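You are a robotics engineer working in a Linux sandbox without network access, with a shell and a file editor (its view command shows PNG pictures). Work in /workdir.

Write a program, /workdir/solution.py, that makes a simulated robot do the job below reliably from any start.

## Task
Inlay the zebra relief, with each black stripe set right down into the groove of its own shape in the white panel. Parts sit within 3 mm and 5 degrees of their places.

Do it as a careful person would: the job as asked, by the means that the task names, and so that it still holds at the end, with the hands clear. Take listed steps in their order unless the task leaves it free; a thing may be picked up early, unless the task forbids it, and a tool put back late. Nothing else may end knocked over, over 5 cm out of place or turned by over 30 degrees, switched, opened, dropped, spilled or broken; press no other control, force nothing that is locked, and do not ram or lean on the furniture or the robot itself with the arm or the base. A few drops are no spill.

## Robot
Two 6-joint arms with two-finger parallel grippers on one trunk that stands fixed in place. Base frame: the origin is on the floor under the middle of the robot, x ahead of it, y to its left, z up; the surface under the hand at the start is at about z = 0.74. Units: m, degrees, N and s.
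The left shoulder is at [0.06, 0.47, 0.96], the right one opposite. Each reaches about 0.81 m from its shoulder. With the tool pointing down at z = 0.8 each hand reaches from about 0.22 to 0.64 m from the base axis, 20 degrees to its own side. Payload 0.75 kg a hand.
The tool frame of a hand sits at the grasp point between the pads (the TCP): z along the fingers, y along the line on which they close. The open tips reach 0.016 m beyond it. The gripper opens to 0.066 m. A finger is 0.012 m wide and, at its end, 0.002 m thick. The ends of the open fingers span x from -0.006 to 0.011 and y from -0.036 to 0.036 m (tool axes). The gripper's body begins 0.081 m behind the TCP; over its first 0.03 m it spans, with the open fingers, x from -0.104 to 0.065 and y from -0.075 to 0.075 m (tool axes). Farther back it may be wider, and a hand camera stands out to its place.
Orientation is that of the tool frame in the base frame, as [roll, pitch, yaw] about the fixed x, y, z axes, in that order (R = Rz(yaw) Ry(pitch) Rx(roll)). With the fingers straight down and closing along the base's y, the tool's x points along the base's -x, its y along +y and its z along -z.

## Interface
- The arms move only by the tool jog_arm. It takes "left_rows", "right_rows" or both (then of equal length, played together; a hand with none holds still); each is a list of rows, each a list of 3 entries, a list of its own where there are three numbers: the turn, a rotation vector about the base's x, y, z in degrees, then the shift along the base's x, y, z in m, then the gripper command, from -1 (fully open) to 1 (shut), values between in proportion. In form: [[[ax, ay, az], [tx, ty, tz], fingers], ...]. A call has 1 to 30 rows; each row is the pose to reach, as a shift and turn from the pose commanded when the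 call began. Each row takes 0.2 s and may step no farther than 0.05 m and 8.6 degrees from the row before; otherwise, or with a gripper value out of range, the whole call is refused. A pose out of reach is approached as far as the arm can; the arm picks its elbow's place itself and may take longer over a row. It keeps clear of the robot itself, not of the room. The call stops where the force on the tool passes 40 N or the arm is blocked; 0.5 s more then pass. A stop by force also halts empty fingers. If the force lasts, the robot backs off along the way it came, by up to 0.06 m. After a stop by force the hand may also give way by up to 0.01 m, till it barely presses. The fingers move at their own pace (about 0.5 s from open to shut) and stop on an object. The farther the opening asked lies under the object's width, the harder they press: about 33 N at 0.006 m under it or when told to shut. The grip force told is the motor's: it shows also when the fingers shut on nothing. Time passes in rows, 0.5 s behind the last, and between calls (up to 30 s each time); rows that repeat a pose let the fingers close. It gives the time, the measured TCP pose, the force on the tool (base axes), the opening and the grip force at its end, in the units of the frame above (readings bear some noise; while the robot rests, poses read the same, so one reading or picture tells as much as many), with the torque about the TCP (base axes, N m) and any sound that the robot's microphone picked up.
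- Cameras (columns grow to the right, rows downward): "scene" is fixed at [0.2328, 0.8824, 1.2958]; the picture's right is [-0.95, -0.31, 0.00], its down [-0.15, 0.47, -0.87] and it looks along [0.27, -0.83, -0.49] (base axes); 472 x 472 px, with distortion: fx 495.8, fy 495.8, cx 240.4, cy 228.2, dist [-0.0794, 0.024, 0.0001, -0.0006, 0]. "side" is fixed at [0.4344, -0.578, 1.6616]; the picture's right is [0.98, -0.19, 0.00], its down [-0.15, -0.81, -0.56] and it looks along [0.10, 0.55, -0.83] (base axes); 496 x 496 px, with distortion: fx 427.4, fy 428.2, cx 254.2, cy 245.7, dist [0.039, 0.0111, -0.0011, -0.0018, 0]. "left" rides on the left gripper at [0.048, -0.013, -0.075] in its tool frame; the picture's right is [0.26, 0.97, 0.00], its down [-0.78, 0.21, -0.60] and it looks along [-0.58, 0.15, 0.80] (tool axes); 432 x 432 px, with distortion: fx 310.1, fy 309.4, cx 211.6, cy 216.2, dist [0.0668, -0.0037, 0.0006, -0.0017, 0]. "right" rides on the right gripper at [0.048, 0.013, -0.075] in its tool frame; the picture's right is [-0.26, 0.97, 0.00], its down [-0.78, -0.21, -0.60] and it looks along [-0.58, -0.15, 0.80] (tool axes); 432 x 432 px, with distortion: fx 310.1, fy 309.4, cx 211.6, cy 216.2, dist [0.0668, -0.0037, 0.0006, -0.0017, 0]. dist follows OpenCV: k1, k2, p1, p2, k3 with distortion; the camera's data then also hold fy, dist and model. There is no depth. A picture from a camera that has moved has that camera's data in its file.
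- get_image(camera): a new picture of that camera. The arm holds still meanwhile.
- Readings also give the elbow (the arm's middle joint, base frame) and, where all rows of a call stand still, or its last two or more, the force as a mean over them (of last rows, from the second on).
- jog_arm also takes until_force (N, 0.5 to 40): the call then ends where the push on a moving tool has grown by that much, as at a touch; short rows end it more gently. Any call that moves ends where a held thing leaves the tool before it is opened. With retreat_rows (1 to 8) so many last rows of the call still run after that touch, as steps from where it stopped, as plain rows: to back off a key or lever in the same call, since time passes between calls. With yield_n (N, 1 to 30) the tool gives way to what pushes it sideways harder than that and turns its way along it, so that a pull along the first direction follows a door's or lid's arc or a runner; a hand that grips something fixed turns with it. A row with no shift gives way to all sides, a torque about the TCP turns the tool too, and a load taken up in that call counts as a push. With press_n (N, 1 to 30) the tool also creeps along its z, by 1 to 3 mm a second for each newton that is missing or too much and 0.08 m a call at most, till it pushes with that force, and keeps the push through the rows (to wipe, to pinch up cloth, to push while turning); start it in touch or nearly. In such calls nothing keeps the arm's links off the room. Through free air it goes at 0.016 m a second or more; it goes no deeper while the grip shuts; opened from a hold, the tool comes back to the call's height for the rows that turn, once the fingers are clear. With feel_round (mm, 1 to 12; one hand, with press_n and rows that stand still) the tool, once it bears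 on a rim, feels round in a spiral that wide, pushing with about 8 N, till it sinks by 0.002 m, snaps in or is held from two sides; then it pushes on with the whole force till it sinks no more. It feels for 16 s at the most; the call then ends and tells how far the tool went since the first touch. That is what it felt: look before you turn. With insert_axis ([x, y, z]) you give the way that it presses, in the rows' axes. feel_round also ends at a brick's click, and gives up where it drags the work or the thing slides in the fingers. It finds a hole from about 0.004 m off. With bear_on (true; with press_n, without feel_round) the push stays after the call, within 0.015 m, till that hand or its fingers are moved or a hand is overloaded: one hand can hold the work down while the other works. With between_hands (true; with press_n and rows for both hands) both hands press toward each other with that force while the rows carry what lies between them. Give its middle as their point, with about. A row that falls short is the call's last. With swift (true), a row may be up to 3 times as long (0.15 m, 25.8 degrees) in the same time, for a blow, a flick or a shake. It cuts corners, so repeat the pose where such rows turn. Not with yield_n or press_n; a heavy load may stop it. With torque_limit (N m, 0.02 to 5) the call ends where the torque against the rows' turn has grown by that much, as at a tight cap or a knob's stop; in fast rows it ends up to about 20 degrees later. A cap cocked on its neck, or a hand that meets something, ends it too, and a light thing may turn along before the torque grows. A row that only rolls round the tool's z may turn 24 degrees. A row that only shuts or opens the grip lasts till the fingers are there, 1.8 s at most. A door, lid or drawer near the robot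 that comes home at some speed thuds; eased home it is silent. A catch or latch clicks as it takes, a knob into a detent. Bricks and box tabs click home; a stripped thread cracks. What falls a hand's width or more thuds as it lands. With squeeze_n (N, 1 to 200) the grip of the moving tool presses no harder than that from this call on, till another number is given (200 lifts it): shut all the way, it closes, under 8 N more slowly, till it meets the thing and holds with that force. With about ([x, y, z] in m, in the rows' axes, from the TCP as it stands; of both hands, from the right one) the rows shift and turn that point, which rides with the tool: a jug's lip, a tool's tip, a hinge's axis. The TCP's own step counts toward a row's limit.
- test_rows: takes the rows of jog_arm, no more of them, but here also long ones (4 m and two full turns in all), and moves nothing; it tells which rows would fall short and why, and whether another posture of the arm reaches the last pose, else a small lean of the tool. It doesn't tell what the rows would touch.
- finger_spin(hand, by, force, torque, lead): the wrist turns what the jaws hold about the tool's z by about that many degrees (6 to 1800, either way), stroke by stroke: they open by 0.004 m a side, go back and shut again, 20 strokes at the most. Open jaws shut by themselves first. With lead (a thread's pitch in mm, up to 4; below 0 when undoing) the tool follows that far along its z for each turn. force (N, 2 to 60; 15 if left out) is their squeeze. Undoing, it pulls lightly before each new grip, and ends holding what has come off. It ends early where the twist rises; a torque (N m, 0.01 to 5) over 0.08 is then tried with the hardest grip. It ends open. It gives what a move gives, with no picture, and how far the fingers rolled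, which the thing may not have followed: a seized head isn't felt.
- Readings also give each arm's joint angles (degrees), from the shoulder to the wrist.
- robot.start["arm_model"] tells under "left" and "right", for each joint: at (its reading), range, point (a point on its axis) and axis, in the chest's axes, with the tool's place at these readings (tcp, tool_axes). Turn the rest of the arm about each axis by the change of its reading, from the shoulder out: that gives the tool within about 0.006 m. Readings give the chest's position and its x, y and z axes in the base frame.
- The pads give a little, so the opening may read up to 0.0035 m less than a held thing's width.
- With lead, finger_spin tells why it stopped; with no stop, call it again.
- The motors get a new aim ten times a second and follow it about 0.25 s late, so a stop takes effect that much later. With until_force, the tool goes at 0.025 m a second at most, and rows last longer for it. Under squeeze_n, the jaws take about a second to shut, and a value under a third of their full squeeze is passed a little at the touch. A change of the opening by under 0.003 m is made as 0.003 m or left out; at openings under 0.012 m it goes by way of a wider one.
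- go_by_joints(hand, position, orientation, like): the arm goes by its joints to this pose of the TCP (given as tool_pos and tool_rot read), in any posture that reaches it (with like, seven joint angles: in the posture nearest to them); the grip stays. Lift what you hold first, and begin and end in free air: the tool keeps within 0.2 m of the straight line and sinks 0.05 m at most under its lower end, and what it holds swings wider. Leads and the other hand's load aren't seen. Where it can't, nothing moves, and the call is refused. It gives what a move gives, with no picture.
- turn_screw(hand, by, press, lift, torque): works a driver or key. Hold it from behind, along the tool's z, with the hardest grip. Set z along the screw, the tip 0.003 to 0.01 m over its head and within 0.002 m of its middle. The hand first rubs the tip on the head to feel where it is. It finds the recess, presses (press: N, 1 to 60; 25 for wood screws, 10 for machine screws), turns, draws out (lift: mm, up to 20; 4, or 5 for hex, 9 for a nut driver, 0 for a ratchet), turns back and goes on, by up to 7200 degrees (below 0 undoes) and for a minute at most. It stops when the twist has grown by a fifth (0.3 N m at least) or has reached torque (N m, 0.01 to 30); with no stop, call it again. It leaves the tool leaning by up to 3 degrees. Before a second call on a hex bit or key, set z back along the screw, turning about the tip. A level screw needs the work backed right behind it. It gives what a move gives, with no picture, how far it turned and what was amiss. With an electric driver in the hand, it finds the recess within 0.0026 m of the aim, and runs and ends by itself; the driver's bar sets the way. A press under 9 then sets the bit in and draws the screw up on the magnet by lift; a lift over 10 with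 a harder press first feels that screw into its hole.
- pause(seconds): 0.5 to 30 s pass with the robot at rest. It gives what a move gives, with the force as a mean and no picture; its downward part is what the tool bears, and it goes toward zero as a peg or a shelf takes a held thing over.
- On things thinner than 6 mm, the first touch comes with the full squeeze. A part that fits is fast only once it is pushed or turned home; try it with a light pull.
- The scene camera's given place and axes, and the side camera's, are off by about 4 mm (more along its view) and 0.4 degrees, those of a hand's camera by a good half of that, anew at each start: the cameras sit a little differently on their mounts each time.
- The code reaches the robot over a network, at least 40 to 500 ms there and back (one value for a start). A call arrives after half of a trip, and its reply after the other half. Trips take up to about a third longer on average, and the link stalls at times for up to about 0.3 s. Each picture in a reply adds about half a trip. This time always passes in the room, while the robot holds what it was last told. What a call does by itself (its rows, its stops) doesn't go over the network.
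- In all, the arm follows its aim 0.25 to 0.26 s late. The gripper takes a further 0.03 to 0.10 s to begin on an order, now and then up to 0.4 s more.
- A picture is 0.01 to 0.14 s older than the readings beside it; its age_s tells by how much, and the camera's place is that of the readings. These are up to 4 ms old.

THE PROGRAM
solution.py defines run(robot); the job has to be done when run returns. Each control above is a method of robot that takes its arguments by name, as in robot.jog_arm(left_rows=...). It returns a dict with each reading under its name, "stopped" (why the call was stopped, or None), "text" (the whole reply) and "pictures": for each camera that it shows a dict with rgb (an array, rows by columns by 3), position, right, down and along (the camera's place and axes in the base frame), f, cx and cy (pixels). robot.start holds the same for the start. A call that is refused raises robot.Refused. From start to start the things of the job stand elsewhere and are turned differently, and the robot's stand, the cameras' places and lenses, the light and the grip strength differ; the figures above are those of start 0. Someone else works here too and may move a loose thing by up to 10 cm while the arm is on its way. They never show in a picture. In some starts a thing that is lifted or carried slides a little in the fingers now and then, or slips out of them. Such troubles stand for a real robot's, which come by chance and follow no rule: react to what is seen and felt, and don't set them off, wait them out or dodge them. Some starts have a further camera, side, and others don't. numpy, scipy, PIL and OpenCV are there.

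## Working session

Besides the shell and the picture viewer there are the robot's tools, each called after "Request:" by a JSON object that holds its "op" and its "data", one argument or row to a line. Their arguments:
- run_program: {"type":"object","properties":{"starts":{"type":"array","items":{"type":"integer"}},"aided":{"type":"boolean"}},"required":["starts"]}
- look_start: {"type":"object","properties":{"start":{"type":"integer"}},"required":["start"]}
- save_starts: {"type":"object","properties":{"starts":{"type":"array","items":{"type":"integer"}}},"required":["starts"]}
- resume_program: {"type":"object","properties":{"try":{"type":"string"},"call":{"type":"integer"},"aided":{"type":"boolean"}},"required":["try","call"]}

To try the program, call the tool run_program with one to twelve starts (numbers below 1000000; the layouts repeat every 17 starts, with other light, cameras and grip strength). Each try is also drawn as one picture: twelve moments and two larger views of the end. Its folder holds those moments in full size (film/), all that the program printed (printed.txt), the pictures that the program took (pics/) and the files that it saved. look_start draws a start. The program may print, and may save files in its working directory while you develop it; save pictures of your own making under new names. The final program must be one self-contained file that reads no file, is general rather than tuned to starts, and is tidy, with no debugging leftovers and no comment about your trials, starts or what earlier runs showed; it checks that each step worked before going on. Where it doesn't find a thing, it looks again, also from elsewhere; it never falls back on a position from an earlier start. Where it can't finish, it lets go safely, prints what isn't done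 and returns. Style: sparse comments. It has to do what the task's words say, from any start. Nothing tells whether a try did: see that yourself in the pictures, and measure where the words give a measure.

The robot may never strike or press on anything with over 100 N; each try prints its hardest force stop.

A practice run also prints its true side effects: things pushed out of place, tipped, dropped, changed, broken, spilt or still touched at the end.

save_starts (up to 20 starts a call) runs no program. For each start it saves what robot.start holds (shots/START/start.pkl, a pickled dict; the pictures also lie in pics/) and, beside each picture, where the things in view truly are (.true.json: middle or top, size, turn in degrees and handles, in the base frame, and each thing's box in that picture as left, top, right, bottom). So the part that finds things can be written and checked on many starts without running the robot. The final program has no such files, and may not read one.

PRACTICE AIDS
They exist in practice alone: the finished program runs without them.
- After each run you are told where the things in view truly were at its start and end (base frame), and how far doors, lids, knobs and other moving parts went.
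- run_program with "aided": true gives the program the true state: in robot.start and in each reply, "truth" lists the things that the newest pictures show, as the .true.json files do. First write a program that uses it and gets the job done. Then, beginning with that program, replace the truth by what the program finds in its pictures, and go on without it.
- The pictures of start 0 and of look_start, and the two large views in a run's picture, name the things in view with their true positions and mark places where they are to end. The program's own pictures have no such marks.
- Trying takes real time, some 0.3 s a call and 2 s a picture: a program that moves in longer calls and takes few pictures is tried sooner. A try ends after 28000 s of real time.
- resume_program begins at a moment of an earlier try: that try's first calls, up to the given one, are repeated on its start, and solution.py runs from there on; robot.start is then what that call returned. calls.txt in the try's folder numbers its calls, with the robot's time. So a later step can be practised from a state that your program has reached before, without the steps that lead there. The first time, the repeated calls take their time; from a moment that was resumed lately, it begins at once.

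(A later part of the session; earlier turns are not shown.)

View /workdir/view/ends046.png

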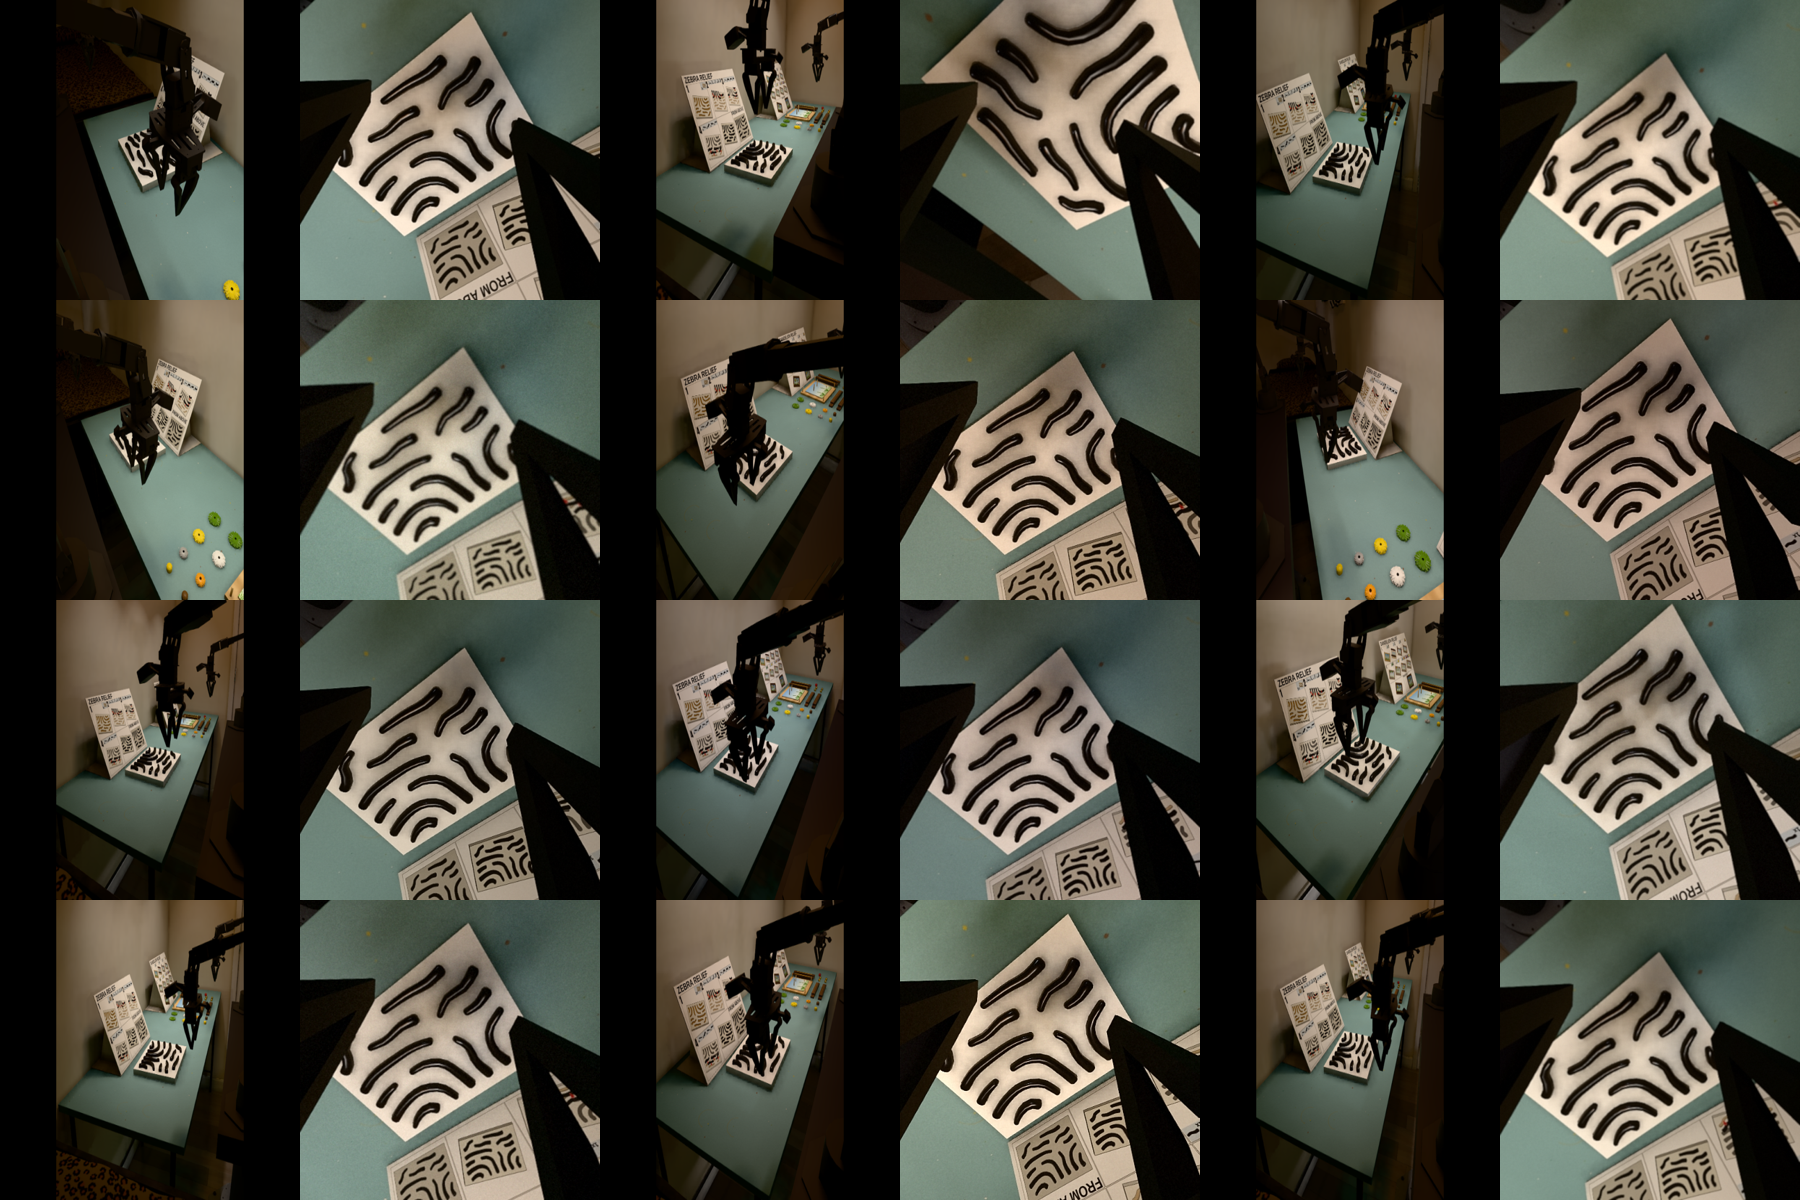

